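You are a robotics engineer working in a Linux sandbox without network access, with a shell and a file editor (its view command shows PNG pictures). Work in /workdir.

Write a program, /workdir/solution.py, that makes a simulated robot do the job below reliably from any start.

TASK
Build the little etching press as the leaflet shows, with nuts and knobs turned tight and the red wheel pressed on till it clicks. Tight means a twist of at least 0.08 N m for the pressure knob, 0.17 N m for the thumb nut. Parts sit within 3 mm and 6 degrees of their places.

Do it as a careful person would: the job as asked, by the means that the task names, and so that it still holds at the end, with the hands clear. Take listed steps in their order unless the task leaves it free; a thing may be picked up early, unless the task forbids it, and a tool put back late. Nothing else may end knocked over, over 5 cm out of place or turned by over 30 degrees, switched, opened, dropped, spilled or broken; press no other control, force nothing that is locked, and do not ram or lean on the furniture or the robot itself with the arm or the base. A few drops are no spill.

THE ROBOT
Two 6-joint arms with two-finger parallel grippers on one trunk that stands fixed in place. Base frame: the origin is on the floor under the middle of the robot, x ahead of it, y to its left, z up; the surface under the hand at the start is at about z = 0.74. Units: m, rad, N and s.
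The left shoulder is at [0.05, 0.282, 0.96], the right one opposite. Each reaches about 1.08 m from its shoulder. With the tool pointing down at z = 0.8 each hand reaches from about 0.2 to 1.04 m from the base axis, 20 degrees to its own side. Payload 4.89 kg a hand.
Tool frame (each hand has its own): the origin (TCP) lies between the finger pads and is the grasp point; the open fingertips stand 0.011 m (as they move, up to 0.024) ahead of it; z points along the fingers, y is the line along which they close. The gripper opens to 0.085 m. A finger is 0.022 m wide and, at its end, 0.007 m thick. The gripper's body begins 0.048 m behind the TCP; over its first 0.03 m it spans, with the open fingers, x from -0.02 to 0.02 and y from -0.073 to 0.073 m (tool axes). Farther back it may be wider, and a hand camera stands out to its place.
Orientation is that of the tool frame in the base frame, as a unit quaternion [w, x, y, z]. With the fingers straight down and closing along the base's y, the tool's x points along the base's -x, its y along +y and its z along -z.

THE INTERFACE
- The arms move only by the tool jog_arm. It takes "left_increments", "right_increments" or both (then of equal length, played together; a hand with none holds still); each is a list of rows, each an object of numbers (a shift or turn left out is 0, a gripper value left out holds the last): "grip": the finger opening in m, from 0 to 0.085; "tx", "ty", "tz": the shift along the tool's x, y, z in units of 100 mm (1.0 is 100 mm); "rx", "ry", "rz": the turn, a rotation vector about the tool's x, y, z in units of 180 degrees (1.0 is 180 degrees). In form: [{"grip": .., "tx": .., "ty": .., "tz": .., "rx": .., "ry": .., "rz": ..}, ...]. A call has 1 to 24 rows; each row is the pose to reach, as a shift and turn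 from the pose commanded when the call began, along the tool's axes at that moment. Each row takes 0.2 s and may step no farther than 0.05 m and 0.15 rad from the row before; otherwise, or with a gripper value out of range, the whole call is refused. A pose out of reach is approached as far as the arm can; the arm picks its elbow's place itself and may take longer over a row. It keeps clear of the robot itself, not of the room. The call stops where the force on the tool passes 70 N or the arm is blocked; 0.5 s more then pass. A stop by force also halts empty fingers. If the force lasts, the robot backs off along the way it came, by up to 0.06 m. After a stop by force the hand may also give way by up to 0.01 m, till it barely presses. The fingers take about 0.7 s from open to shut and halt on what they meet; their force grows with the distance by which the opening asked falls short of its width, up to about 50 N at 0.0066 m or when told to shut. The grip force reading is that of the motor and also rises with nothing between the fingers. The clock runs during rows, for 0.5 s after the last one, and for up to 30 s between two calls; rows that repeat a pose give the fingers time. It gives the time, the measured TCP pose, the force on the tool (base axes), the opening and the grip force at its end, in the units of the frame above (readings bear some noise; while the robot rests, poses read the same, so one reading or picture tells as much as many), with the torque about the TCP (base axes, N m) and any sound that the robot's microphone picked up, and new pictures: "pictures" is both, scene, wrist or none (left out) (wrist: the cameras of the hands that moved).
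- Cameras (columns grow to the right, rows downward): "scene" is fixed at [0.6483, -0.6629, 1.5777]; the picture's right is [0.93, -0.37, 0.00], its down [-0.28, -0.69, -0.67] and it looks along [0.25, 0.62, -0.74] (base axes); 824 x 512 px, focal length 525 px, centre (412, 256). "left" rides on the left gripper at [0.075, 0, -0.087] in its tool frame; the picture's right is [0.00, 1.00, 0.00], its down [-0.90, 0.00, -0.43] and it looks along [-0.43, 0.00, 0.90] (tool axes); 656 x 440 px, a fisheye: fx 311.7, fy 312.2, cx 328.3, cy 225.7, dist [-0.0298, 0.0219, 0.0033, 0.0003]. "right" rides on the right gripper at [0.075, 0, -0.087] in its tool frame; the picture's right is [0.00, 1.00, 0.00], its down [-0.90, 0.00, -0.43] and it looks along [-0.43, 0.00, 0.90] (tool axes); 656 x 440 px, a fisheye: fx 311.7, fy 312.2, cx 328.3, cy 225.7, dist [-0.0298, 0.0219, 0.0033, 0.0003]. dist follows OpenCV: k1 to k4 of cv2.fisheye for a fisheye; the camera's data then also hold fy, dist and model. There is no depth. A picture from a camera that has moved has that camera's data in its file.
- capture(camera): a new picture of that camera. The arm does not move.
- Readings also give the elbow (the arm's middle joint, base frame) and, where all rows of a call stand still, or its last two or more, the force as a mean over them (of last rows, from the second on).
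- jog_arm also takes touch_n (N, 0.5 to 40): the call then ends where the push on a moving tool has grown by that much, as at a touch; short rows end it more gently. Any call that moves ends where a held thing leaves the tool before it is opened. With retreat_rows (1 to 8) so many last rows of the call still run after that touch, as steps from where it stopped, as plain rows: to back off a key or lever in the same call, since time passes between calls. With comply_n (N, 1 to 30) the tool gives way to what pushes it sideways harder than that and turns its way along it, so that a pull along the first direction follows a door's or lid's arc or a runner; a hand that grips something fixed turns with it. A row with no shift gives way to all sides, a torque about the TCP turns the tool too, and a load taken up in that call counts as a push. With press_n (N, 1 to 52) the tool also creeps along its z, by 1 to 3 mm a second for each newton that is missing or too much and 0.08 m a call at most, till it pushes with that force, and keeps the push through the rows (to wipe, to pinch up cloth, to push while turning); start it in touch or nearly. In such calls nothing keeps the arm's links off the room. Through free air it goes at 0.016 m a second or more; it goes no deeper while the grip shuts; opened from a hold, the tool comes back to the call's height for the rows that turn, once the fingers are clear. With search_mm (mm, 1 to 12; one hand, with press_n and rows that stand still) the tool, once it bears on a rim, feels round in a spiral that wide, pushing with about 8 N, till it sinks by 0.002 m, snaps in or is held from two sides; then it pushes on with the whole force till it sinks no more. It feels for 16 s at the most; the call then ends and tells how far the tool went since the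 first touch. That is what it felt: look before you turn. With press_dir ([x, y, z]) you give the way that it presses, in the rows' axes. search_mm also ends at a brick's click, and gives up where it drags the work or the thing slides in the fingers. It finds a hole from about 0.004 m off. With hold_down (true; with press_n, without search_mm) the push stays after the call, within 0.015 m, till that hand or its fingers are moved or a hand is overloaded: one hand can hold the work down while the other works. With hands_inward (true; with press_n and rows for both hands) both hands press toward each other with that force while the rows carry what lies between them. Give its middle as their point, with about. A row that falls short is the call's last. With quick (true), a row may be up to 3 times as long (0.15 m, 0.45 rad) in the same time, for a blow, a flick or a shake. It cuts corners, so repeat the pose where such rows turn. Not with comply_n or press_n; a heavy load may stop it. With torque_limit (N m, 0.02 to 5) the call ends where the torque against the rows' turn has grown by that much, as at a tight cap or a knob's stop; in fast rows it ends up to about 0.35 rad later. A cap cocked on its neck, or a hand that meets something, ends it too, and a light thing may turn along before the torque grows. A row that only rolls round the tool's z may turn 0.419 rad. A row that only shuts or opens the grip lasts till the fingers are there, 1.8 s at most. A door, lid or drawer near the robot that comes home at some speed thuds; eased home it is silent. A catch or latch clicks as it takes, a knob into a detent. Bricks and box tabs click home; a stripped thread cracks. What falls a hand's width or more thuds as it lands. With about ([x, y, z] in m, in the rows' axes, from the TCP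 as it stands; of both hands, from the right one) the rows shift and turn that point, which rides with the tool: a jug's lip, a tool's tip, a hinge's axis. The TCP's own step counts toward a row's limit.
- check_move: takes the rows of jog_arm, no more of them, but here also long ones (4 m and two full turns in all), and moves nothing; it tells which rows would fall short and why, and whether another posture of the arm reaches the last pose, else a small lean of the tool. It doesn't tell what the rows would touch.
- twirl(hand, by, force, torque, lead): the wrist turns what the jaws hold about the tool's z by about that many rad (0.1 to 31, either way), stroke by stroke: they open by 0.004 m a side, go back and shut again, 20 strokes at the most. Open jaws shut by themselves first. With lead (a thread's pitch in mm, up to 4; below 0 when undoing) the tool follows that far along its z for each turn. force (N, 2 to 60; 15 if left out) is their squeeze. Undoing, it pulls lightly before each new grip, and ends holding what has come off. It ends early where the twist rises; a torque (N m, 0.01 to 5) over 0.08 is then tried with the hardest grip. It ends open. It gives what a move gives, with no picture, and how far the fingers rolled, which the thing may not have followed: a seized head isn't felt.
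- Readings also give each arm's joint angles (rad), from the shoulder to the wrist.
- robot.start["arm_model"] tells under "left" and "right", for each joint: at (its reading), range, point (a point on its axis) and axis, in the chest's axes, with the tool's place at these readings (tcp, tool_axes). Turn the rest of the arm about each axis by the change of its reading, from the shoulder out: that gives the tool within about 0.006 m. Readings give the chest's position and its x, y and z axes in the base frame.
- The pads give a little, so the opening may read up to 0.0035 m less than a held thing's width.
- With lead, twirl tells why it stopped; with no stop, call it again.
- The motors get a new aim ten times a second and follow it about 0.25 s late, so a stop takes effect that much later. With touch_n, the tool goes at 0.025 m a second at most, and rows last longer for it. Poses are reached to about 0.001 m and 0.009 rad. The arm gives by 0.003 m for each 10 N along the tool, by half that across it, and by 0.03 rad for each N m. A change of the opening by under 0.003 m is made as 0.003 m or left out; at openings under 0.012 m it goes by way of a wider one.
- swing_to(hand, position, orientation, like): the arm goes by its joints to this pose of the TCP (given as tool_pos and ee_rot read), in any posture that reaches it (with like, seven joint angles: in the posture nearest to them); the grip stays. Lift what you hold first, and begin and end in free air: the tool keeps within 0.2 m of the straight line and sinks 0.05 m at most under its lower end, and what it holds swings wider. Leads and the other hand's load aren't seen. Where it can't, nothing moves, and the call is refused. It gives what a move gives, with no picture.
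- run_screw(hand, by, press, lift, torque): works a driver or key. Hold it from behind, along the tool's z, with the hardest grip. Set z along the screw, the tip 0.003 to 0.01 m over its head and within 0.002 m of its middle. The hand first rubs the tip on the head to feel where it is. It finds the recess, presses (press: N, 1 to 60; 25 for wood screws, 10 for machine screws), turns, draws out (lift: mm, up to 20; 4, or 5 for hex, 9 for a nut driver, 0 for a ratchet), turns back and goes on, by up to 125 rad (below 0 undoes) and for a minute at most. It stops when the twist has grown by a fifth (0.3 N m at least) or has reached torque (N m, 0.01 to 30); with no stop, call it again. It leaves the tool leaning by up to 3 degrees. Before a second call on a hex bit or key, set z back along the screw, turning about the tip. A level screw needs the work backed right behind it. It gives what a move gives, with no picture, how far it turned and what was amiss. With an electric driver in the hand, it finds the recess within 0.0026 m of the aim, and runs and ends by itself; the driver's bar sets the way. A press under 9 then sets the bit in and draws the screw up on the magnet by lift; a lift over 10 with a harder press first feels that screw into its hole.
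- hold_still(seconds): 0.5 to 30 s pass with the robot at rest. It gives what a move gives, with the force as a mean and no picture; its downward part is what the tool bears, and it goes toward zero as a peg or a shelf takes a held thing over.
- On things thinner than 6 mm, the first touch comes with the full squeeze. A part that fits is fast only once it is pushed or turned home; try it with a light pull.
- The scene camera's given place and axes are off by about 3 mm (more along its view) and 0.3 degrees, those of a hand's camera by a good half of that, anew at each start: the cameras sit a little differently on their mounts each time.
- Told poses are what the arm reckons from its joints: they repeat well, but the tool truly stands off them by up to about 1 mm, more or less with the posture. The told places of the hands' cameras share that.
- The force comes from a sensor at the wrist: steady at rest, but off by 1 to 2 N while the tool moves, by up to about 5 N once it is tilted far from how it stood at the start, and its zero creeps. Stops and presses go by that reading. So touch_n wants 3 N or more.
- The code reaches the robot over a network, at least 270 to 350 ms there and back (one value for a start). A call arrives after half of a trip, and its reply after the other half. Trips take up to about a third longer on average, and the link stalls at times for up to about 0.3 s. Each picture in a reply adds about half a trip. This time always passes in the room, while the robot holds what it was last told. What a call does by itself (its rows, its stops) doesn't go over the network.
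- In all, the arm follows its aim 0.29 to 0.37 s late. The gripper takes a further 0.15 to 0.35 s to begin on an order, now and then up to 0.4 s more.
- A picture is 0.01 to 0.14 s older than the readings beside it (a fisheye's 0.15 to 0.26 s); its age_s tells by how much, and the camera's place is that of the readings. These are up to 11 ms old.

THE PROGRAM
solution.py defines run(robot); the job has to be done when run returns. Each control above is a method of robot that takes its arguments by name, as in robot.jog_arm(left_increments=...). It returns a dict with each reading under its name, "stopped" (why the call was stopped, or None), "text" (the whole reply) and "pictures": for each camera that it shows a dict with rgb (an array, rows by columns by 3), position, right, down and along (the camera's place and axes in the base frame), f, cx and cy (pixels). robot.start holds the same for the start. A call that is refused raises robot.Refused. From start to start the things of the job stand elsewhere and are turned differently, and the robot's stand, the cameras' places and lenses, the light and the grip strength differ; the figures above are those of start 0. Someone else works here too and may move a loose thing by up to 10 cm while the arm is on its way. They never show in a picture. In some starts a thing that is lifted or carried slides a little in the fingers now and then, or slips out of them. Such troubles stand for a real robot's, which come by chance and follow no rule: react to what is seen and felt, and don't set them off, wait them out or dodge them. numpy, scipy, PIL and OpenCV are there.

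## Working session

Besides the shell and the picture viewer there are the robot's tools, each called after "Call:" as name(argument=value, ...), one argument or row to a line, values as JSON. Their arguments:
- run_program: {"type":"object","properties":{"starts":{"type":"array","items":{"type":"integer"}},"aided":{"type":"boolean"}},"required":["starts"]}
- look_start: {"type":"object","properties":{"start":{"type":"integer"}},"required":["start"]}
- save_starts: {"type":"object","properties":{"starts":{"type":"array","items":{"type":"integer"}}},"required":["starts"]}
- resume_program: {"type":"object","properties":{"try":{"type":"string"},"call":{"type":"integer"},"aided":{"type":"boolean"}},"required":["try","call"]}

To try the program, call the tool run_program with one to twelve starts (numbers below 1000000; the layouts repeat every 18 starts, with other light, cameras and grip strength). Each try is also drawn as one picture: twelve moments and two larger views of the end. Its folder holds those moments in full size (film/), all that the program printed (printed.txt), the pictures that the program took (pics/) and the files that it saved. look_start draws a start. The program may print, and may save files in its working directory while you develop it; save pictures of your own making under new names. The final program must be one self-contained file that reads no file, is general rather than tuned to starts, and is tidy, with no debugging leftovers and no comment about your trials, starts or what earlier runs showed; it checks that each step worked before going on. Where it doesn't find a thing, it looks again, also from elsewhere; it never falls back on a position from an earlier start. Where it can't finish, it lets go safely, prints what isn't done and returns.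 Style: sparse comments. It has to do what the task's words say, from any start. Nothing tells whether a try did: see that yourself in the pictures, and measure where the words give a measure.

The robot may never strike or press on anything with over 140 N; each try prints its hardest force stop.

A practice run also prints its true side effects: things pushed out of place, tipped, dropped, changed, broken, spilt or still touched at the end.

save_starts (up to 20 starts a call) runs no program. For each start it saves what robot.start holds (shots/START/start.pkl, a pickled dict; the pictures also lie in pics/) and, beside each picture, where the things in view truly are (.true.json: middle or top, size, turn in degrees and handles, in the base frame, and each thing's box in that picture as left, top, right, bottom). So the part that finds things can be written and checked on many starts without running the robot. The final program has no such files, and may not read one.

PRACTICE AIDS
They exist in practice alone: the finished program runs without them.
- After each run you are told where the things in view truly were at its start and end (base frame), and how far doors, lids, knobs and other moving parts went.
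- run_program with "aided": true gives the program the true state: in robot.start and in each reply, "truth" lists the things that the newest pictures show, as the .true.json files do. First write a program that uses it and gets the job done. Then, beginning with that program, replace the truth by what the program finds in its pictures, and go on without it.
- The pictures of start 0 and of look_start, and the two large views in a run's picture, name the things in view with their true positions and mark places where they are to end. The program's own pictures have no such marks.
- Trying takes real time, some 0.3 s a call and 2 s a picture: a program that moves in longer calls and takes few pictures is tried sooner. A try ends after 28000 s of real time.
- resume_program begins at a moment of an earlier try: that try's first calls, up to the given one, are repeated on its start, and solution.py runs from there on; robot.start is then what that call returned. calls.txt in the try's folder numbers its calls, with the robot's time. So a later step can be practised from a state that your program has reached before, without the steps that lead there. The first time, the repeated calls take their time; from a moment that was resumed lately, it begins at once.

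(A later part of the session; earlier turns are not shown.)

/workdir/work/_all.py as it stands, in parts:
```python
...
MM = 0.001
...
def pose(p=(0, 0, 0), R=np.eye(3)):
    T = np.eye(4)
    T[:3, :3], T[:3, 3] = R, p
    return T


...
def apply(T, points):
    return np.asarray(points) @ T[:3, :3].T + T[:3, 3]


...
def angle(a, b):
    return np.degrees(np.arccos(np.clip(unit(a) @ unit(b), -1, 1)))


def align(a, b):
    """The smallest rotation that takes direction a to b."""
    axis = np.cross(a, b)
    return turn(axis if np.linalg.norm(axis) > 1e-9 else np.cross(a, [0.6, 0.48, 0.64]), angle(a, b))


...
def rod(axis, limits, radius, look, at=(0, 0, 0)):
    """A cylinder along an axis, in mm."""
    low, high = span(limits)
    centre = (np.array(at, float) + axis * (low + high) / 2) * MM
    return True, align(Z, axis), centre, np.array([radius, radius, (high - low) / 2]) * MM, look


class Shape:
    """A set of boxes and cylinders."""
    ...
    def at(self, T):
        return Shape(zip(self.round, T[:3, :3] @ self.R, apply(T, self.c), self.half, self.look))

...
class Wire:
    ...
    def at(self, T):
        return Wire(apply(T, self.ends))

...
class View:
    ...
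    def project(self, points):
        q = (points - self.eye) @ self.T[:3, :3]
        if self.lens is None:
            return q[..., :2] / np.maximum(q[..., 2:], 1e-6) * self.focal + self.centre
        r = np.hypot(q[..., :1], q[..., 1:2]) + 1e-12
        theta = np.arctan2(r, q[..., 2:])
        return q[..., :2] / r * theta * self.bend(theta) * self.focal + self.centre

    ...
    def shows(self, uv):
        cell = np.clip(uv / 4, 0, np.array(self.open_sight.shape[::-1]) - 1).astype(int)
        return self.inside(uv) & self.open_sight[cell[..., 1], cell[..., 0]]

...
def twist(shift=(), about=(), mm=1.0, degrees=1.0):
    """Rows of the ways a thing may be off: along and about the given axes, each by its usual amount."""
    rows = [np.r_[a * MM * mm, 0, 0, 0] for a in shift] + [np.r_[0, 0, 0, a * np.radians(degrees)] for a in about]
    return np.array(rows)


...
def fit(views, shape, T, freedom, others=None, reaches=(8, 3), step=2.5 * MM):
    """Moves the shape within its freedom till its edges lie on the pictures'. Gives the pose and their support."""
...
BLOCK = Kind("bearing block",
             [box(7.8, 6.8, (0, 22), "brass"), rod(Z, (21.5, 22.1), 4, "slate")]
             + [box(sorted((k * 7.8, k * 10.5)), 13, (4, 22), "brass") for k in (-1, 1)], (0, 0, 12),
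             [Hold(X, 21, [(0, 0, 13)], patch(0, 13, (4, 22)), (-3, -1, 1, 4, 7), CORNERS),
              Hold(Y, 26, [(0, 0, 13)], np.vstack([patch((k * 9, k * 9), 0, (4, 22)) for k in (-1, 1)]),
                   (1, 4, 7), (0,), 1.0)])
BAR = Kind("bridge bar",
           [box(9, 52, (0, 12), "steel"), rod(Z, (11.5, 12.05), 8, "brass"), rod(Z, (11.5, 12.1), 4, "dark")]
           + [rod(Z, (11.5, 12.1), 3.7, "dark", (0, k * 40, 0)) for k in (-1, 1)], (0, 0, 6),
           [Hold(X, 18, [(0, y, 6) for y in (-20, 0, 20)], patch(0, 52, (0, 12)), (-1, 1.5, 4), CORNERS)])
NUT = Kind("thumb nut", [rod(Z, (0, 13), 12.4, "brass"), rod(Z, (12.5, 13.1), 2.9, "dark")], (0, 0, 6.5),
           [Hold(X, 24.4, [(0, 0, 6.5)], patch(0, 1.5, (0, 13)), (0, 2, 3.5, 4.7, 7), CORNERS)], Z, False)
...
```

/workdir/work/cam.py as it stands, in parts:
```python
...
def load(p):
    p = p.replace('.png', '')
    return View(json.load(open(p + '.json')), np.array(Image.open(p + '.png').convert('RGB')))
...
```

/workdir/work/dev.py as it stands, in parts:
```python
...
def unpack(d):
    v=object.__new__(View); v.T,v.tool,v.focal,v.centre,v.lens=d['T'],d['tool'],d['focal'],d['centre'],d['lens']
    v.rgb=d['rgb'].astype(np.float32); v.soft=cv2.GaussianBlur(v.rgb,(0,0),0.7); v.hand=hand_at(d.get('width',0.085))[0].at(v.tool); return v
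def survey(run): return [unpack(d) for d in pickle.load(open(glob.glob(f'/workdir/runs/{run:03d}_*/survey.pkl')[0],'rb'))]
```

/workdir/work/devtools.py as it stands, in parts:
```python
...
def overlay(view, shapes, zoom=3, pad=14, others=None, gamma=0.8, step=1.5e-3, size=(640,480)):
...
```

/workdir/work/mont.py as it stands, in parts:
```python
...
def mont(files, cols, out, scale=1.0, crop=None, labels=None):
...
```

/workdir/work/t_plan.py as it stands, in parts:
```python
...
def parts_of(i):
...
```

```bash
cd /workdir/work; for f in build.py dev.py devtools.py tail_survey.py tail_a.py tail_c.py tail_f.py tail_g.py t_plan.py mont.py t_press.py t_stroke.py mkseed.py; do echo "#### $f"; cat $f; done
```

```text
#### build.py
"""python3 build.py [tail.py [state.pkl]] -> solution.py"""
import sys, glob, base64, zlib
src=''.join(open(f).read() for f in sorted(glob.glob('/workdir/src/[a-y]_*.py')))
if len(sys.argv)>1:
    blob=base64.b64encode(zlib.compress(open(sys.argv[2],'rb').read())).decode() if len(sys.argv)>2 else ''
    src+='\n\nSTATE=%r\n'%blob+open('/workdir/work/devtools.py').read()+'\n'+open(sys.argv[1]).read()
compile(src,'solution.py','exec')
open('/workdir/solution.py','w').write(src)
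print(len(src.splitlines()),'lines')
#### dev.py
import sys, json, glob, os, pickle, time
sys.path.insert(0,'/workdir/work')
from PIL import Image
from mont import mont
def _src(skip=()):
    return ''.join(open(f).read() for f in sorted(glob.glob('/workdir/src/[a-y]_*.py')))
open('/workdir/work/_all.py','w').write(_src())
from _all import *
import _all
np.set_printoptions(precision=2,suppress=True,linewidth=170)
def pic(p):
    p=p.replace('.png','')
    d=json.load(open(p+'.json')); d['rgb']=np.array(Image.open(p+'.png').convert('RGB')); return d
def lv(p): return View(pic(p))
def qpose(p,q): return pose(p,Rotation.from_quat(np.roll(q,-1)).as_matrix())
def overlay(view, shapes, zoom=3, pad=12, others=None, gamma=0.8, step=1.5e-3, size=None, centre=None):
    pts=[view.project(s.outline(view,others,step)[0]) for s in shapes]
    allp=np.vstack(pts)
    if not len(allp): allp=np.array([[0,0],[655,439.]])
    lo=np.maximum(allp.min(0)-pad,0).astype(int); hi=np.minimum(allp.max(0)+pad,view.rgb.shape[1::-1]).astype(int)
    if size: zoom=min(size[0]/(hi-lo)[0],size[1]/(hi-lo)[1])
    im=(255*(view.rgb[lo[1]:hi[1],lo[0]:hi[0]]/255)**gamma).astype(np.uint8)
    im=cv2.resize(im,None,fx=zoom,fy=zoom,interpolation=cv2.INTER_CUBIC)
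    for k,p in enumerate(pts):
        for u in (p-lo+0.5)*zoom-0.5: cv2.circle(im,(int(u[0]*16),int(u[1]*16)),14,[(0,255,0),(255,0,255),(0,255,255),(255,0,0)][k%4],-1,cv2.LINE_AA,4)
    return im

def ray(v,uv):
    uv=np.asarray(uv,float); q=(uv-v.centre)/v.focal
    r=np.linalg.norm(q,axis=-1,keepdims=True)+1e-12; t=r.copy()
    if v.lens is None: t=np.arctan(r)
    else:
        for _ in range(8): t=r/v.bend(t)
    return np.concatenate([q/r*np.sin(t),np.cos(t)],-1)@v.T[:3,:3].T
def on_plane(v,uv,k,val):
    d=ray(v,uv); return v.eye+d*((val-v.eye[k])/d[...,k])[...,None]
_K={}
def cal(run,hand,start):
    key=(run,hand)
    if key not in _K:
        s=pickle.load(open(f'/workdir/shots/{start}/start.pkl','rb'))
        H=qpose(s[hand+'_tool_pos'],s[hand+'_ee_rot'])
        v=View(s['pictures'][hand]).moved(inverse(H))
        C,sup=mount_error([v])
        _K[key]=(v.T,inverse(C)@v.T)
        print('cal',hand,C[:3,3]*1000,sup)
    return _K[key]
def cv(run,n,hand,start=0):
    told,true=cal(run,hand,start)
    v=lv(f'/workdir/runs/{run}/pics/{n:03d}_{hand}')
    H=v.T@inverse(told); v.T=H@true; v.H=H
    return v
def grid(v,o,ex,ey,x0,x1,y0,y1,res,step=5,gain=1.3):
    o=np.asarray(o,float)*MM
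    a,b=np.meshgrid(np.arange(x0,x1,res),np.arange(y1,y0,-res))
    m=v.project(o+(a[...,None]*np.asarray(ex)+b[...,None]*np.asarray(ey))*MM).astype(np.float32)
    im=np.clip(cv2.remap(v.rgb,m[...,0],m[...,1],cv2.INTER_CUBIC),0,255)
    im=(255*(im/255.)**(1/gain)).astype(np.uint8); ov=im.copy()
    for x in np.arange(np.ceil(x0/step)*step,x1,step):
        u=int(round((x-x0)/res)); cv2.line(ov,(u,0),(u,im.shape[0]),(0,255,255),1)
        if round(x/step)%2==0: cv2.putText(im,'%d'%round(x),(u+1,im.shape[0]-3),0,0.35,(255,0,0),1)
    for y in np.arange(np.ceil(y0/step)*step,y1,step):
        u=int(round((y1-y)/res)); cv2.line(ov,(0,u),(im.shape[1],u),(0,255,255),1)
        if round(y/step)%2==0: cv2.putText(im,'%d'%round(y),(1,u-1),0,0.35,(255,0,0),1)
    return cv2.addWeighted(im,0.75,ov,0.25,0)
def unpack(d):
    v=object.__new__(View); v.T,v.tool,v.focal,v.centre,v.lens=d['T'],d['tool'],d['focal'],d['centre'],d['lens']
    v.rgb=d['rgb'].astype(np.float32); v.soft=cv2.GaussianBlur(v.rgb,(0,0),0.7); v.hand=hand_at(d.get('width',0.085))[0].at(v.tool); return v
def survey(run): return [unpack(d) for d in pickle.load(open(glob.glob(f'/workdir/runs/{run:03d}_*/survey.pkl')[0],'rb'))]
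#### devtools.py
import pickle, base64, zlib, time
np.set_printoptions(precision=2,suppress=True,linewidth=170)
class Spy:
    def __init__(s,robot): s.robot=robot; s.start=robot.start; s.Refused=robot.Refused; s.n=0; s.loud=False; s.t=robot.start['time_s']
    def __getattr__(s,name):
        f=getattr(s.robot,name)
        def call(**kw):
            r=f(**kw); s.n+=1; s.t=r.get('time_s',s.t)
            if s.loud: print('   #',s.n,name,{k:(len(v) if isinstance(v,list) and 'incr' in k else v) for k,v in kw.items()},'\n     ',' | '.join(l for l in r['text'].splitlines() if not l.startswith(('chest','left_joint','right_joint','left_elbow','right_elbow','left joints','right joints','left_ee','right_ee','time_s')) and not l.startswith('left_' if 'right_increments' in kw or kw.get('hand')=='right' else 'right_')))
            return r
        return call
def pack_view(v): return dict(T=v.T,tool=getattr(v,'tool',None),focal=v.focal,centre=v.centre,lens=v.lens,rgb=v.rgb.astype(np.uint8))
def overlay(view, shapes, zoom=3, pad=14, others=None, gamma=0.8, step=1.5e-3, size=(640,480)):
    pts=[view.project(s.outline(view,sum(shapes[:k]+shapes[k+1:],others) if others else (sum((shapes[:k]+shapes[k+1:])[1:],(shapes[:k]+shapes[k+1:])[0]) if len(shapes)>1 else None),step)[0]) for k,s in enumerate(shapes)]
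    allp=np.vstack(pts)
    if not len(allp): allp=np.array([[0,0],[655,439.]])
    lo=np.maximum(allp.min(0)-pad,0).astype(int); hi=np.minimum(allp.max(0)+pad,view.rgb.shape[1::-1]).astype(int)
    zoom=min(size[0]/(hi-lo)[0],size[1]/(hi-lo)[1],6)
    im=(255*(view.rgb[lo[1]:hi[1],lo[0]:hi[0]]/255)**gamma).astype(np.uint8)
    im=cv2.resize(im,None,fx=zoom,fy=zoom,interpolation=cv2.INTER_CUBIC)
    for k,p in enumerate(pts):
        for u in (p-lo+0.5)*zoom-0.5: cv2.circle(im,(int(u[0]*16),int(u[1]*16)),10,[(0,255,0),(255,0,255),(0,255,255),(255,0,0)][k%4],-1,cv2.LINE_AA,4)
    return im
SPY=[None]; COUNT=[0]
def note(*words,view=None,shapes=None,others=None):
    n=SPY[0].n if SPY[0] else 0
    print(f'[{n} {SPY[0].t if SPY[0] else 0:.0f}s]',*[f'{w:.2f}' if isinstance(w,(float,np.floating)) else w for w in words],flush=True)
    if view is not None:
        COUNT[0]+=1
        cv2.imwrite(f'o_{n:03d}_{COUNT[0]:03d}_{words[0]}.jpg',overlay(view,shapes,others=others)[...,::-1],[1,92])
KINDS={k.name:k for k in (FRAME,DRIVE_ROLLER,TOP_ROLLER,BED,GREY_FELT,CREAM_FELT,BLOCK,BAR,NUT,KNOB,WHEEL)}
def dump(b,name,**extra):
    d=dict(P=b.P,parts=[(p.kind.name,{k:v for k,v in p.__dict__.items() if k!='kind'}) for p in b.parts],
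           arms=[dict(aim=a.aim,mount=a.mount,told_mount=a.told_mount,root=a.root,limits=a.limits,opening=a.opening,part=None if a.part is None else b.parts.index(a.part)) for a in b.arms],n=b.robot.n,extra=extra)
    pickle.dump(d,open(f'st_{b.robot.n:03d}_{name}.pkl','wb'))
def restore(robot):
    d=pickle.loads(zlib.decompress(base64.b64decode(STATE)))
    spy=SPY[0]=Spy(robot); spy.n=d['n']
    b=object.__new__(Bench); b.robot=spy; b.P=d['P']; b.parts=[]; b.arms=[]
    for name,v in d['parts']:
        p=Part(KINDS[name],None); p.__dict__.update(v); b.parts.append(p)
    for name,v in zip(('left','right'),d['arms']):
        a=object.__new__(Arm); a.robot,a.name,a.side=spy,name,1 if name=='right' else -1
        a.__dict__.update(v); a.part=None if v['part'] is None else b.parts[v['part']]; a.read(robot.start); a.aim=v.get('aim',a.T); b.arms.append(a)
    return b,d['extra']
#### tail_survey.py
def run(robot):
    b=Bench(Spy(robot)); t=time.time()
    views=b.survey()
    print('sim',b.robot.t,'real',time.time()-t,[ (a.mount[:3,3]-a.told_mount[:3,3])*1e3 for a in b.arms])
    pickle.dump([pack_view(v) for v in views],open('survey.pkl','wb'))
    T=spot_press(views); print('press',None if T is None else T[:3,3]*1e3)
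#### tail_a.py
def run(robot):
    spy=SPY[0]=Spy(robot); b=Bench(spy); B=Builder(b)
    views=b.survey()
    b.P=spot_press(views)
    b.P,s=fit(views,BASE,b.P,np.vstack([twist((X,Y,Z),(Z,),1,.3),twist((),(X,Y),0,.05)]),None,(4,3),4*MM); note('press',b.P[:3,3]*1e3,np.degrees(rotvec(b.P[:3,:3])),s)
    b.parts=[Part(KINDS[n],T) for n,T in pickle.loads(zlib.decompress(base64.b64decode(STATE)))]
    for k,step in enumerate(STEPS[:11]):
        dump(b,f'step{k}')
        spy.loud=k==0
        part=[p for p in b.parts if p.kind is step.kind and not p.built][0]
        plan=B.plan(part,step); arm=plan.arm
        B.pick(part,plan)
        seat=B.aim(arm,plan.poses[1],step.way)
        dump(b,f'aimed{k}',seat=seat,opening=plan.openings[1])
        try: B.lower(arm,seat,step.way)
        except Trouble as e: print(e); return
        B.release(arm,plan.openings[1],step.way); part.built=True
        note('placed',(inverse(b.P)@part.T)[:3,3]*1e3)
    dump(b,'step11')
#### tail_c.py
def run(robot):
    b,ex=restore(robot); B=Builder(b); spy=b.robot
    for k,step in enumerate(STEPS[:11]):
        if k<sum(p.built for p in b.parts): continue
        dump(b,f'step{k}')
        part=[p for p in b.parts if p.kind is step.kind and not p.built][0]
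        plan=B.plan(part,step); arm=plan.arm
        B.pick(part,plan)
        seat=B.aim(arm,plan.poses[1],step.way)
        try: B.lower(arm,seat,step.way)
        except Trouble as e: print(e); return
        B.release(arm,plan.openings[1],step.way); part.built=True
        note('placed',(inverse(b.P)@part.T)[:3,3]*1e3)
    dump(b,'step11')
#### tail_f.py
def run(robot):
    b,ex=restore(robot); B=Builder(b); spy=b.robot; spy.n=255
    arm=b.arms[0]; arm.aim=arm.T; arm.part.T=b.P@pose([-.045,.04,.131]); arm.part.built=True; arm.part=None
    step=STEPS[16]
    part=[p for p in b.parts if p.kind is KNOB][0]
    plan=B.plan(part,step); arm=plan.arm
    B.pick(part,plan)
    seat=B.aim(arm,plan.poses[1],step.way)
    h=lambda: (inverse(b.P)@arm.T@inverse(part.grip))[:3,3]*1e3
    arm.move(shifted(arm.aim,-Z*0.025),0.004,touch_n=5); note('knob at',h())
    arm.press(-Z,5); note('knob at',h(),arm.force)
    if h()[2]>129.5:
        arm.press(-Z,8,search_mm=3); note('knob at',h(),arm.force,arm.reply['stopped'])
    dump(b,'on',seat=seat)
    B.release(arm,plan.openings[1],Z*0.03)
    stroke,a=screw_down(b,part,step); arm=stroke.arm
    dump(b,'snug')
    last=lambda: [l for l in arm.reply['text'].splitlines() if not l.startswith(('left','right','time','chest'))]
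    arm.follow([arm.aim]+stroke.path(part.T,a,stroke.first,8),0.036); a=stroke.first
    arm.grip(0); z=twist_on(arm,part.T)
    for d in (2,2,3,3,5,5,10,10,10,10,20,20,20,20):
        a-=d; arm.move(stroke.hand(part.T,a)); note(a,arm.force,twist_on(arm,part.T)-z,last())
    arm.grip(0.04); arm.move(shifted(arm.aim,Z*0.04)); part.built=True
    dump(b,'end')
#### tail_g.py
def run(robot):
    b,ex=restore(robot); B=Builder(b); spy=b.robot
    step=STEPS[17]
    part=[p for p in b.parts if p.kind is WHEEL][0]
    plan=B.plan(part,step); arm=plan.arm
    note('plan',arm.name,plan.grip[:3,3]*1e3,(plan.poses[1]@plan.grip)[:3,2])
    B.pick(part,plan)
    seat=B.aim(arm,plan.poses[1],step.way)
    dump(b,'aimed',seat=seat)
    h=lambda: (inverse(b.P)@arm.T@inverse(part.grip))[:3,3]*1e3
    last=lambda: [l for l in arm.reply['text'].splitlines() if not l.startswith(('left','right','time','chest'))]
    arm.move(shifted(arm.aim,X*0.03),0.004,touch_n=6); note('wheel at',h(),last())
    arm.press(X,6); note('wheel at',h(),arm.force,arm.torque,last())
    arm.follow([arm.aim]*2,None,True); v=arm.view(); B.held(arm,v,b.things(part)); note('touch',view=v,shapes=[part.shape])
    for f in (15,25,35,45,52):
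        arm.press(X,f,4); note('wheel at',f,h(),arm.force,arm.torque,last(),[k for k in arm.reply if not k.startswith(('left','right','chest'))])
    arm.follow([arm.aim]*2,None,True); v=arm.view(); B.held(arm,v,b.things(part)); note('pressed',h(),view=v,shapes=[part.shape])
    B.release(arm,plan.openings[1],step.way)
    arm.follow([arm.aim]*2,None,True); v=arm.view()
    T,s=fit([v],WHEEL.shape,part.T,twist((X,Y,Z),(),2),b.things(part)); note('wheel',(inverse(b.P)@T)[:3,3]*1e3,s,view=v,shapes=[WHEEL.shape.at(T)])
#### t_plan.py
from dev import *
class Rb: pass
NAMES={'drive roller':DRIVE_ROLLER,'top roller':TOP_ROLLER,'press bed':BED,'grey press felt':GREY_FELT,'cream press felt':CREAM_FELT,'side frame':FRAME,'bearing block':BLOCK,'bridge bar':BAR,'thumb nut':NUT,'pressure knob':KNOB}
def parts_of(i):
    seen={}
    for c in ['scene','left','right']:
        for t in json.load(open(f'/workdir/shots/{i}/pics/000_{c}.true.json'))['things']: seen[(t['name'],tuple(t['centre']))]=t
    out=[]
    for t in seen.values():
        k=NAMES[t['name']]; c=np.array(t['centre']); R=turn(Z,t['yaw']+90)
        if k is DRIVE_ROLLER: T=pose(c+[0.009,0,0]); off=c[1]+0.111
        elif k is TOP_ROLLER: T=pose(c)
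        else:
            if t['tilt']: R=turn(Z,t['yaw'])@turn(Y,t['tilt'])
            h=k.skin[:,2].max(); T=pose(c-R@Z*h/2,R)
        out.append(Part(k,T))
    out.append(Part(WHEEL,pose([0.926,-0.271+off,0.7757])))
    return pose([0.845,0.06+off,0.759]),out
STEPS=[(FRAME,(45,0,0),155),(FRAME,(-45,0,0),155),(DRIVE_ROLLER,(0,0,34),100),(BED,(0,0,50),75),(GREY_FELT,(0,0,58),67),(CREAM_FELT,(0,0,63),62),(TOP_ROLLER,(0,0,84),50),
 (BLOCK,(45,0,90.5),35),(BLOCK,(-45,0,90.5),35),(BAR,(45,0,119),33),(BAR,(-45,0,119),33)]+[(NUT,(j*45,k*40,140),12) for j,k in PAIRS]+[(KNOB,(45,0,127),10),(WHEEL,(-61,0,34),0)]
if __name__=='__main__':
  for i in map(int,sys.argv[1:]):
    rb=Rb(); rb.start=pickle.load(open(f'/workdir/shots/{i}/start.pkl','rb')); arms=[Arm(rb,n) for n in ('left','right')]
    P,parts=parts_of(i); line=[]
    for kind,at,rise in STEPS:
        part=[p for p in parts if p.kind is kind and not p.built][0]
        shape=(FIXTURE+KEEP_OUT).at(P)
        for p in parts:
            if p is not part: shape=shape+p.shape
        room=Room(shape); goal=P@pose(np.array(at)*MM); t=time.time()
        plan=plan_grip(arms,room,kind,[Stop(part.T@kind.alike,Z*HOVER,(0.016,0.008)),Stop(goal@kind.alike,Z*rise*MM if rise else -X*0.03,(0.007,0.004))])
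        if plan is None: line.append(f'{kind.name}: NONE ({time.time()-t:.1f}s)')
        else: line.append(f'{kind.name}: {plan.arm.name[0]} c{plan.cost:.1f} lean {angle((plan.poses[0]@plan.grip)[:3,2],-Z):.0f}/{angle((plan.poses[1]@plan.grip)[:3,2],-Z):.0f} ({time.time()-t:.1f}s)')
        part.T=goal; part.built=True
    print(i,P[1,3].round(2),'; '.join(line))
#### mont.py
import sys, numpy as np
from PIL import Image, ImageDraw
def mont(files, cols, out, scale=1.0, crop=None, labels=None):
    ims=[Image.open(f).convert('RGB') if isinstance(f,str) else Image.fromarray(f) for f in files]
    if crop: ims=[i.crop(crop) for i in ims]
    ims=[i.resize((int(i.width*scale),int(i.height*scale)),Image.LANCZOS) for i in ims]
    w=max(i.width for i in ims);h=max(i.height for i in ims)
    rows=(len(ims)+cols-1)//cols
    M=Image.new('RGB',(w*cols,h*rows))
    for k,i in enumerate(ims):
        if labels:
            d=ImageDraw.Draw(i); d.rectangle((0,0,8+6*len(str(labels[k])),13),fill=(0,0,0)); d.text((2,1),str(labels[k]),fill=(255,255,0))
        M.paste(i,((k%cols)*w,(k//cols)*h))
    M.save(out)
#### t_press.py
from dev import *
class Rb: pass
OFF={0:0,1:-.1,2:0,3:+.05,4:0,5:-.1,6:+.05,7:0,8:+.05,9:+.05,10:-.05,11:-.1,12:-.1,13:+.05,14:+.05,15:-.05,16:-.1,17:-.05}
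for i in range(18):
    rb=Rb(); rb.start=pickle.load(open(f'/workdir/shots/{i}/start.pkl','rb')); arms=[Arm(rb,n) for n in ('left','right')]
    t=time.time(); views=[a.view() for a in arms]+[View(rb.start['pictures']['scene'])]
    T=spot_press(views)
    print(i, None if T is None else ((T[:3,3]-[.845,.06+OFF[i],.759])*1e3, np.degrees(rotvec(T[:3,:3]))[2].round(2)), arms[0].T[:3,3],arms[1].T[:3,3],arms[0].root*1e3,round(time.time()-t,1))
#### t_stroke.py
from t_plan import *
import _all
for i in (0,1,3):
    rb=Rb(); rb.start=pickle.load(open(f'/workdir/shots/{i}/start.pkl','rb')); arms=[Arm(rb,n) for n in ('left','right')]
    P,_=parts_of(i); P[2,3]=.761
    shape=(FIXTURE+KEEP_OUT).at(P)
    for st in _all.STEPS[:17]:
        seat=P@st.seat
        if st.kind in (NUT,KNOB):
            seat[2,3]=.761+(.131 if st.kind is NUT else .112)
            t=time.time(); s=plan_stroke(arms,Room(shape),st.kind,seat)
            print(i,st.kind.name,st.seat[:2,3]*1e3,s and (s.arm.name,s.first-s.last,round(angle(s.grip[:3,2],-Z)),s.grip[:3,3]*1e3),round(time.time()-t,1))
        shape=shape+st.kind.shape.at(seat)
#### mkseed.py
from t_plan import *
i=int(sys.argv[1]); P,parts=parts_of(i)
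if i==0: parts.append(Part(KNOB,pose([0.674,-0.322,0.7535],align(Z,unit([-0.97,0.2,0.2])))))
pickle.dump([(p.kind.name,p.T) for p in parts],open('seed.pkl','wb'))
```

View /workdir/start0/pics/000_scene.png

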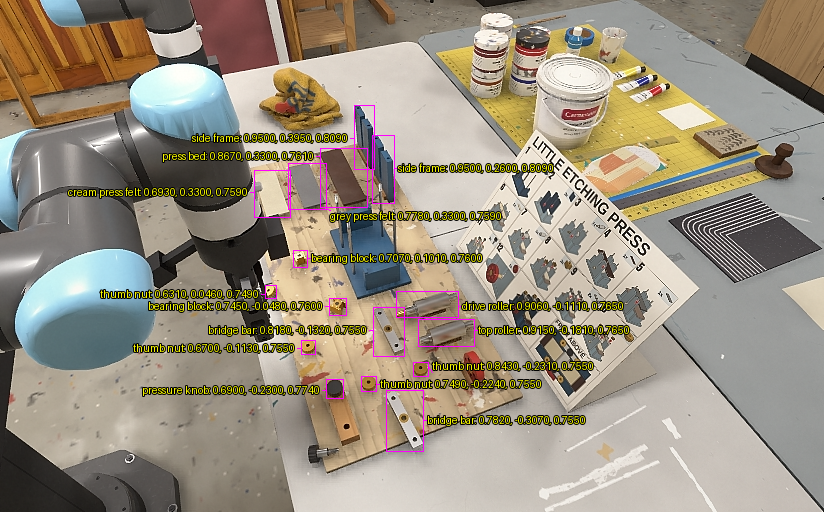

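```bash
cd /workdir/work; cat > t_sv.py <<'E'
from dev import *
from t_plan import parts_of
def sv(i):
    f='/workdir/runs/006_start0/survey.pkl' if i==0 else glob.glob(f'/workdir/runs/*_start{i}/survey.pkl')[0]
    return [unpack(d) for d in pickle.load(open(f,'rb'))]
if __name__=='__main__':
    i=int(sys.argv[1]); V=sv(i)
    mont([v.rgb.astype(np.uint8) for v in V],3,'/tmp/m.png',0.8)
    for v in V: print(v.eye, v.T[:3,2])
E
python3 t_sv.py 7
```

```text
[0.63 0.38 1.06] [ 0.43  0.   -0.9 ]
[0.63 0.22 1.06] [ 0.43  0.   -0.9 ]
[0.63 0.06 1.06] [ 0.43  0.   -0.9 ]
[0.74 0.03 1.06] [ 0.43  0.   -0.9 ]
[0.75 0.19 1.06] [ 0.43  0.   -0.9 ]
[0.75 0.35 1.06] [ 0.43  0.   -0.9 ]
[ 0.64 -0.42  1.05] [ 0.43 -0.   -0.9 ]
[ 0.64 -0.26  1.05] [ 0.43  0.   -0.9 ]
[ 0.64 -0.1   1.05] [ 0.43 -0.   -0.9 ]
[ 0.75 -0.07  1.05] [ 0.43  0.   -0.9 ]
[ 0.75 -0.23  1.05] [ 0.43 -0.   -0.9 ]
[ 0.75 -0.39  1.05] [ 0.43 -0.   -0.9 ]
```

View /tmp/m.png

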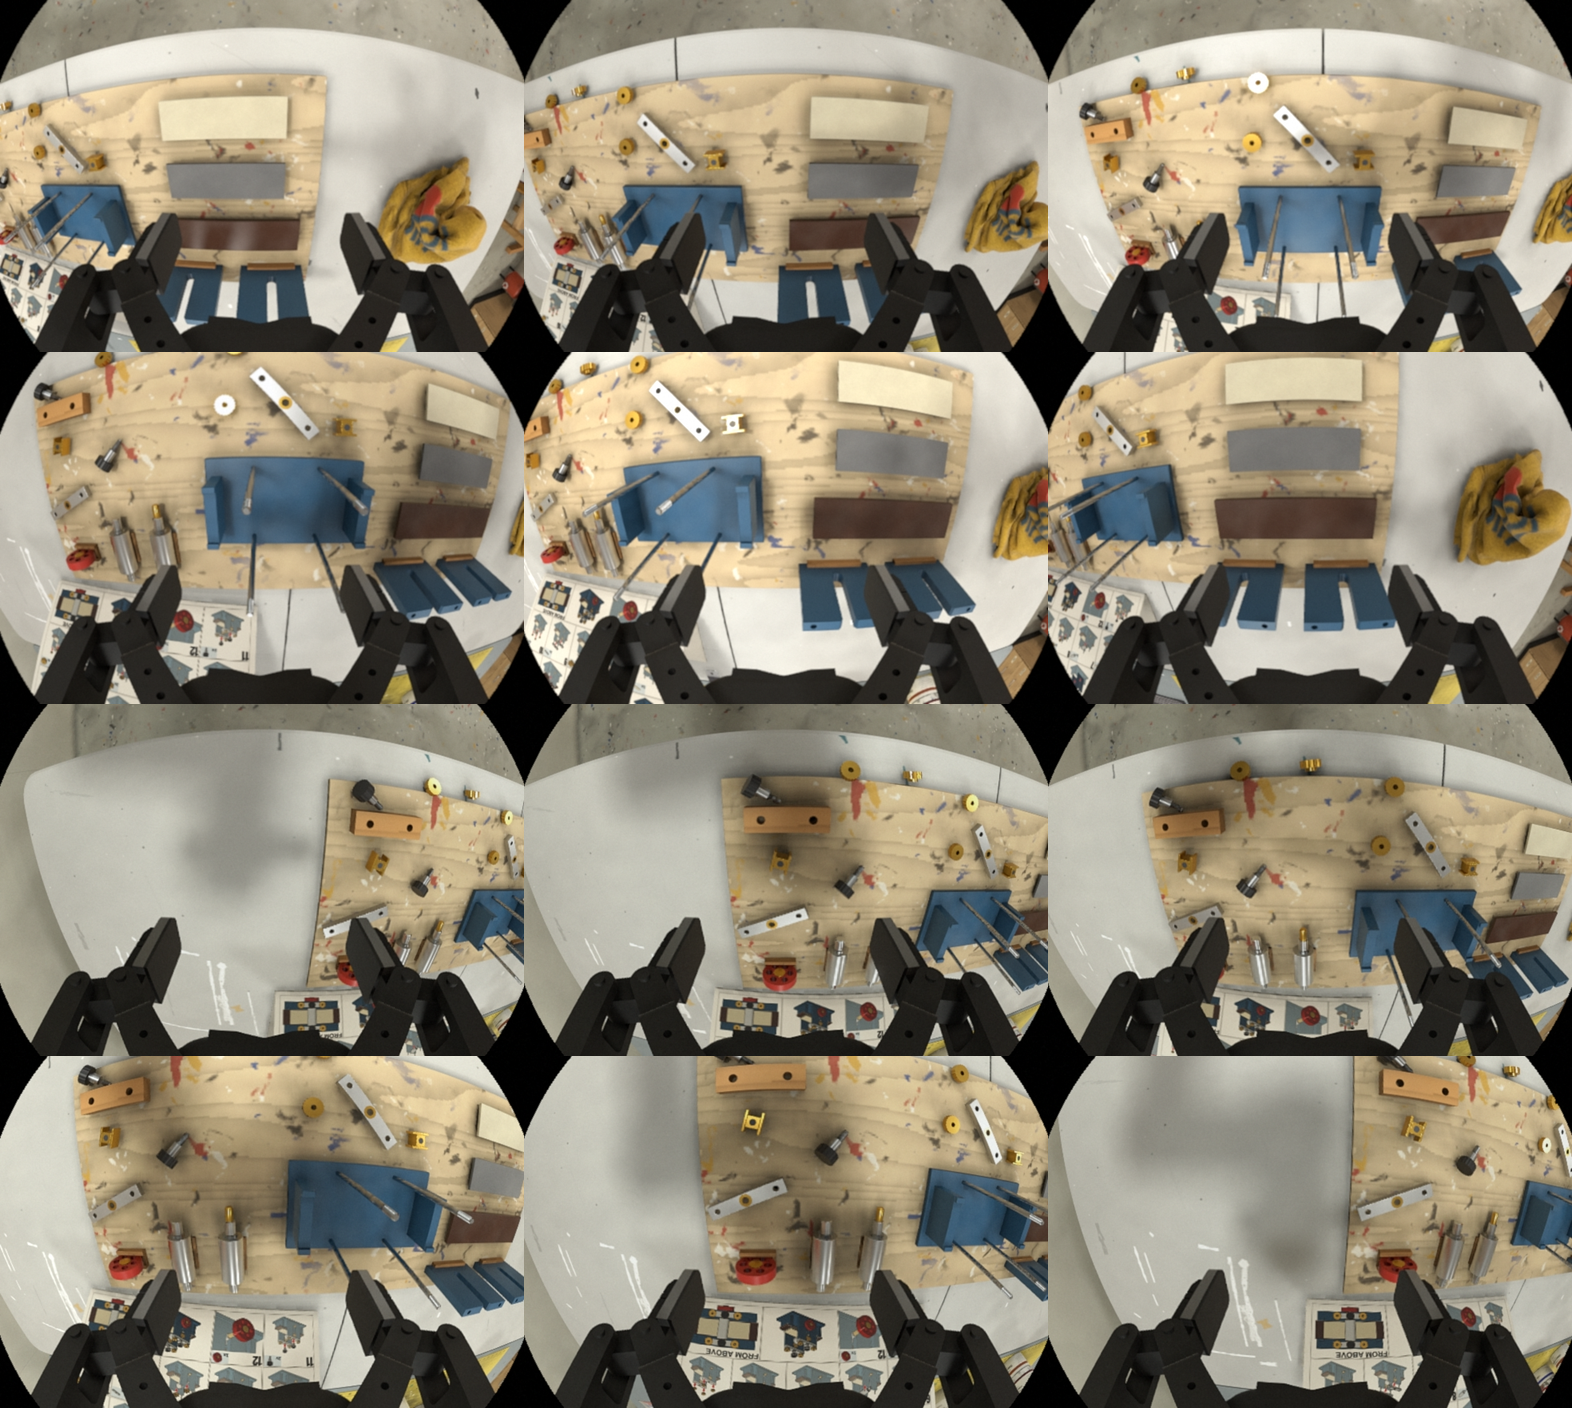

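```bash
cd /workdir/work; cat > t_z.py <<'E'
from t_sv import *
ims=[];lab=[]
for i in (7,8,3,9,11,13,5):
    V=sv(i); P,parts=parts_of(i)
    for p in parts:
        if p.kind in (NUT,BLOCK,BAR) and p.T[2,2]<0.99:
            c=p.middle
            vs=sorted([v for v in V if v.shows(v.project(c[None]))[0]],key=lambda v:np.linalg.norm(v.eye-c))[:4]
            print(i,p.kind.name,c,round(angle(p.T[:3,2],Z)))
            for v in vs:
                u=v.project(c); r=24 if p.kind is not BAR else 60
                M=np.array([[90/r,0,90-u[0]*90/r],[0,90/r,90-u[1]*90/r]])
                ims.append(cv2.warpAffine(v.rgb.astype(np.uint8),M,(180,180),flags=cv2.INTER_CUBIC)); lab.append(f'{i} {p.kind.name} {angle(p.T[:3,2],Z):.0f}')
mont(ims,8,'/tmp/m.png',labels=lab)
E
python3 t_z.py
```

```text
7 thumb nut [ 0.63 -0.18  0.75] 20
7 thumb nut [ 0.63 -0.1   0.75] 90
8 thumb nut [ 0.63 -0.21  0.75] 90
3 bearing block [ 0.62 -0.04  0.75] 90
9 bearing block [0.61 0.11 0.75] 90
11 bearing block [ 0.61 -0.06  0.75] 90
13 bearing block [ 0.63 -0.12  0.75] 22
13 thumb nut [ 0.63 -0.04  0.75] 21
5 bridge bar [ 0.63 -0.03  0.75] 11
```

View /tmp/m.png

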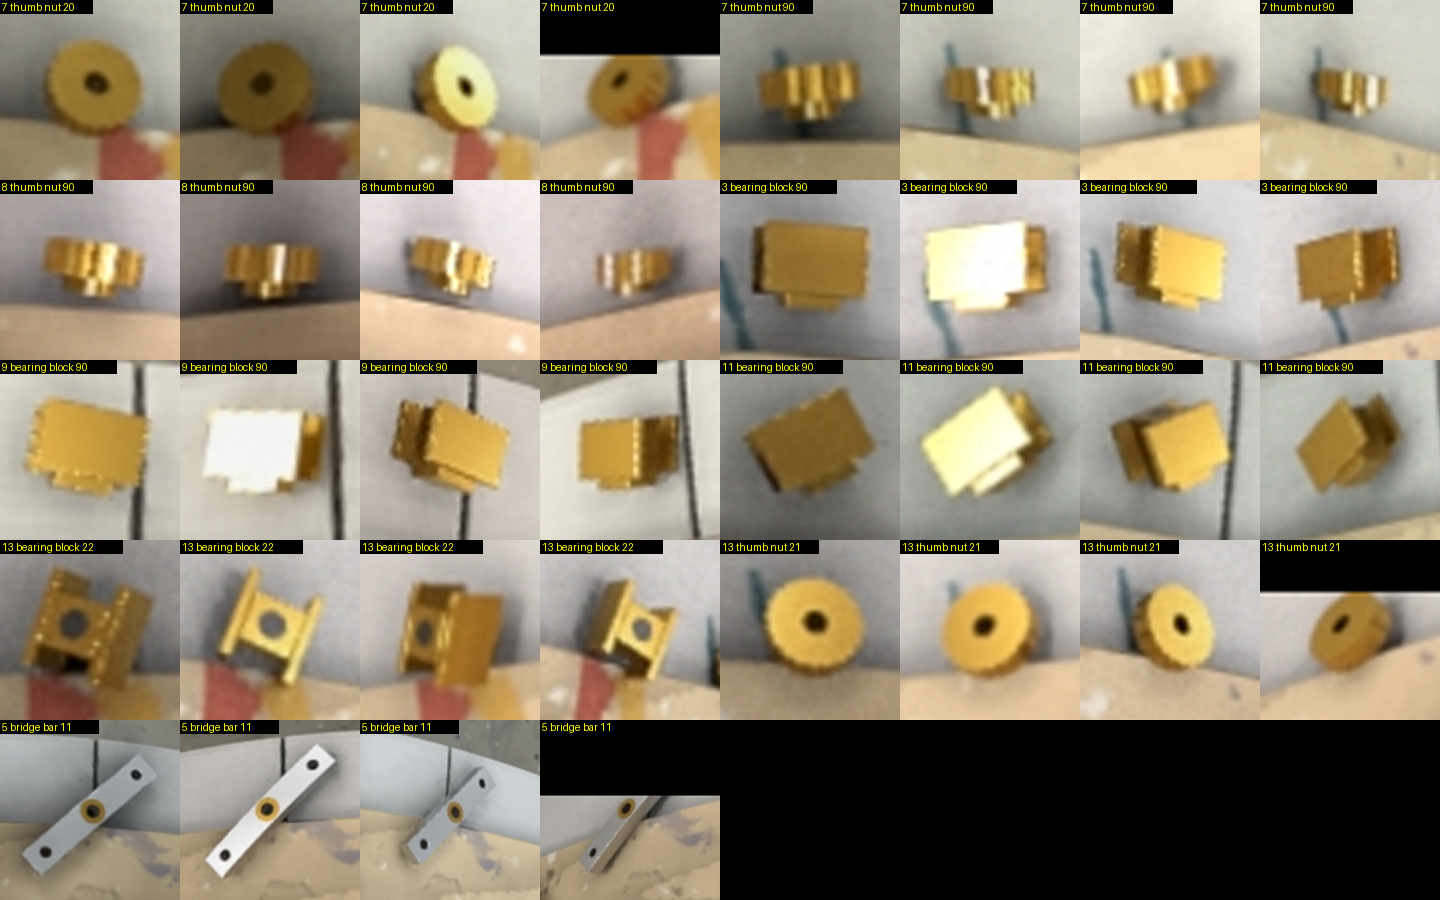

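```bash
cd /workdir/work; cat > t_nut.py <<'E'
from t_sv import *
ims=[]
for i in (7,8):
    V=sv(i); P,parts=parts_of(i)
    p=[p for p in parts if p.kind is NUT and p.T[2,2]<0.1][0]; c=p.middle
    vs=sorted([v for v in V if v.shows(v.project(c[None]))[0]],key=lambda v:np.linalg.norm(v.eye-c))[:5]
    T0=pose(c+X*0.0065,align(Z,-X)); res=[]
    for b in (3,3.5,4,4.5,5):
      for r in (4.5,5,5.5,6,7):
       for h in (12,13,14):
        S=Shape([rod(Z,(b,h),12.3,'brass'),rod(Z,(0,b),r,'brass')])
        T,s=fit(vs,S,T0,twist((X,Y,Z),(X,Y,Z),2,5),None,(8,4,3),1.2*MM); res.append((s,b,r,h,T,S))
    res.sort(key=lambda r:-r[0])
    for r in res[:6]: print(i,np.round(r[:4],3),(apply(r[4],[0,0,r[3]/2000])-c)*1e3,r[4][:3,2])
    ims+=[overlay(v,[res[0][5].at(res[0][4])],size=(300,240),step=1e-3) for v in vs[:4]]
mont(ims,4,'/tmp/m.png')
E
python3 t_nut.py; python3 - <<'E'
import json
for t in json.load(open('/workdir/shots/7/pics/000_scene.true.json'))['things']: print(t['name'],t['centre'],t.get('size'),t.get('yaw'),t.get('tilt'))
E
```

```text
7 [ 0.34  4.5   4.5  14.  ] [ 0.68 -0.3  -2.31] [-0.99 -0.12 -0.01]
7 [ 0.34  4.    4.5  13.  ] [ 0.61 -0.27 -2.22] [-0.99 -0.13 -0.02]
7 [ 0.33  5.    4.5  14.  ] [ 0.84 -0.23 -2.12] [-0.99 -0.12 -0.01]
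7 [ 0.33  3.5   4.5  13.  ] [ 0.44 -0.3  -2.28] [-0.99 -0.13 -0.02]
7 [ 0.33  5.    6.   14.  ] [ 0.84 -0.14 -1.34] [-0.99 -0.12 -0.01]
7 [ 0.33  4.5   6.   14.  ] [ 0.68 -0.34 -1.85] [-0.99 -0.12 -0.01]
8 [ 0.41  4.    4.5  13.  ] [0.01 0.79 0.3 ] [-0.99  0.12  0.01]
8 [ 0.41  4.    5.   13.  ] [-0.03  0.74  0.3 ] [-0.99  0.12  0.02]
8 [ 0.41  3.    5.   12.  ] [-0.07  0.64 -0.12] [-0.99  0.12 -0.03]
8 [ 0.41  3.    6.   12.  ] [-0.09  0.57 -0.12] [-0.99  0.12 -0.02]
8 [ 0.41  4.5   5.5  13.  ] [0.14 0.65 0.36] [-0.99  0.12  0.01]
8 [ 0.41  4.5   5.   13.  ] [0.14 0.75 0.17] [-0.99  0.12  0.01]
drive roller [0.906, -0.111, 0.765] [0.032, 0.032, 0.126] -90.0 90
top roller [0.915, -0.181, 0.765] [0.032, 0.032, 0.108] -90.0 90
press bed [0.867, 0.33, 0.761] [0.21, 0.056, 0.008] -90.0 0
grey press felt [0.778, 0.33, 0.759] [0.16, 0.052, 0.005] -90.0 0
cream press felt [0.693, 0.33, 0.759] [0.16, 0.052, 0.005] -90.0 0
side frame [0.95, 0.395, 0.809] [0.104, 0.014, 0.119] -90.0 0
bearing block [0.746, 0.129, 0.76] [0.026, 0.021, 0.022] -87.0 0
bridge bar [0.721, 0.057, 0.755] [0.104, 0.018, 0.012] -138.0 0
side frame [0.95, 0.26, 0.809] [0.104, 0.014, 0.119] -90.0 0
bearing block [0.743, -0.268, 0.76] [0.026, 0.021, 0.022] 165.0 0
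bridge bar [0.837, -0.281, 0.755] [0.104, 0.018, 0.012] -69.0 0
thumb nut [0.648, -0.001, 0.755] [0.025, 0.025, 0.013] -22.0 0
thumb nut [0.723, -0.013, 0.755] [0.025, 0.025, 0.013] -97.0 0
thumb nut [0.631, -0.185, 0.748] [0.025, 0.025, 0.013] -77.0 20
thumb nut [0.627, -0.101, 0.752] [0.025, 0.025, 0.013] -83.0 90
pressure knob [0.768, -0.174, 0.759] [0.027, 0.027, 0.046] -157.0 74
```

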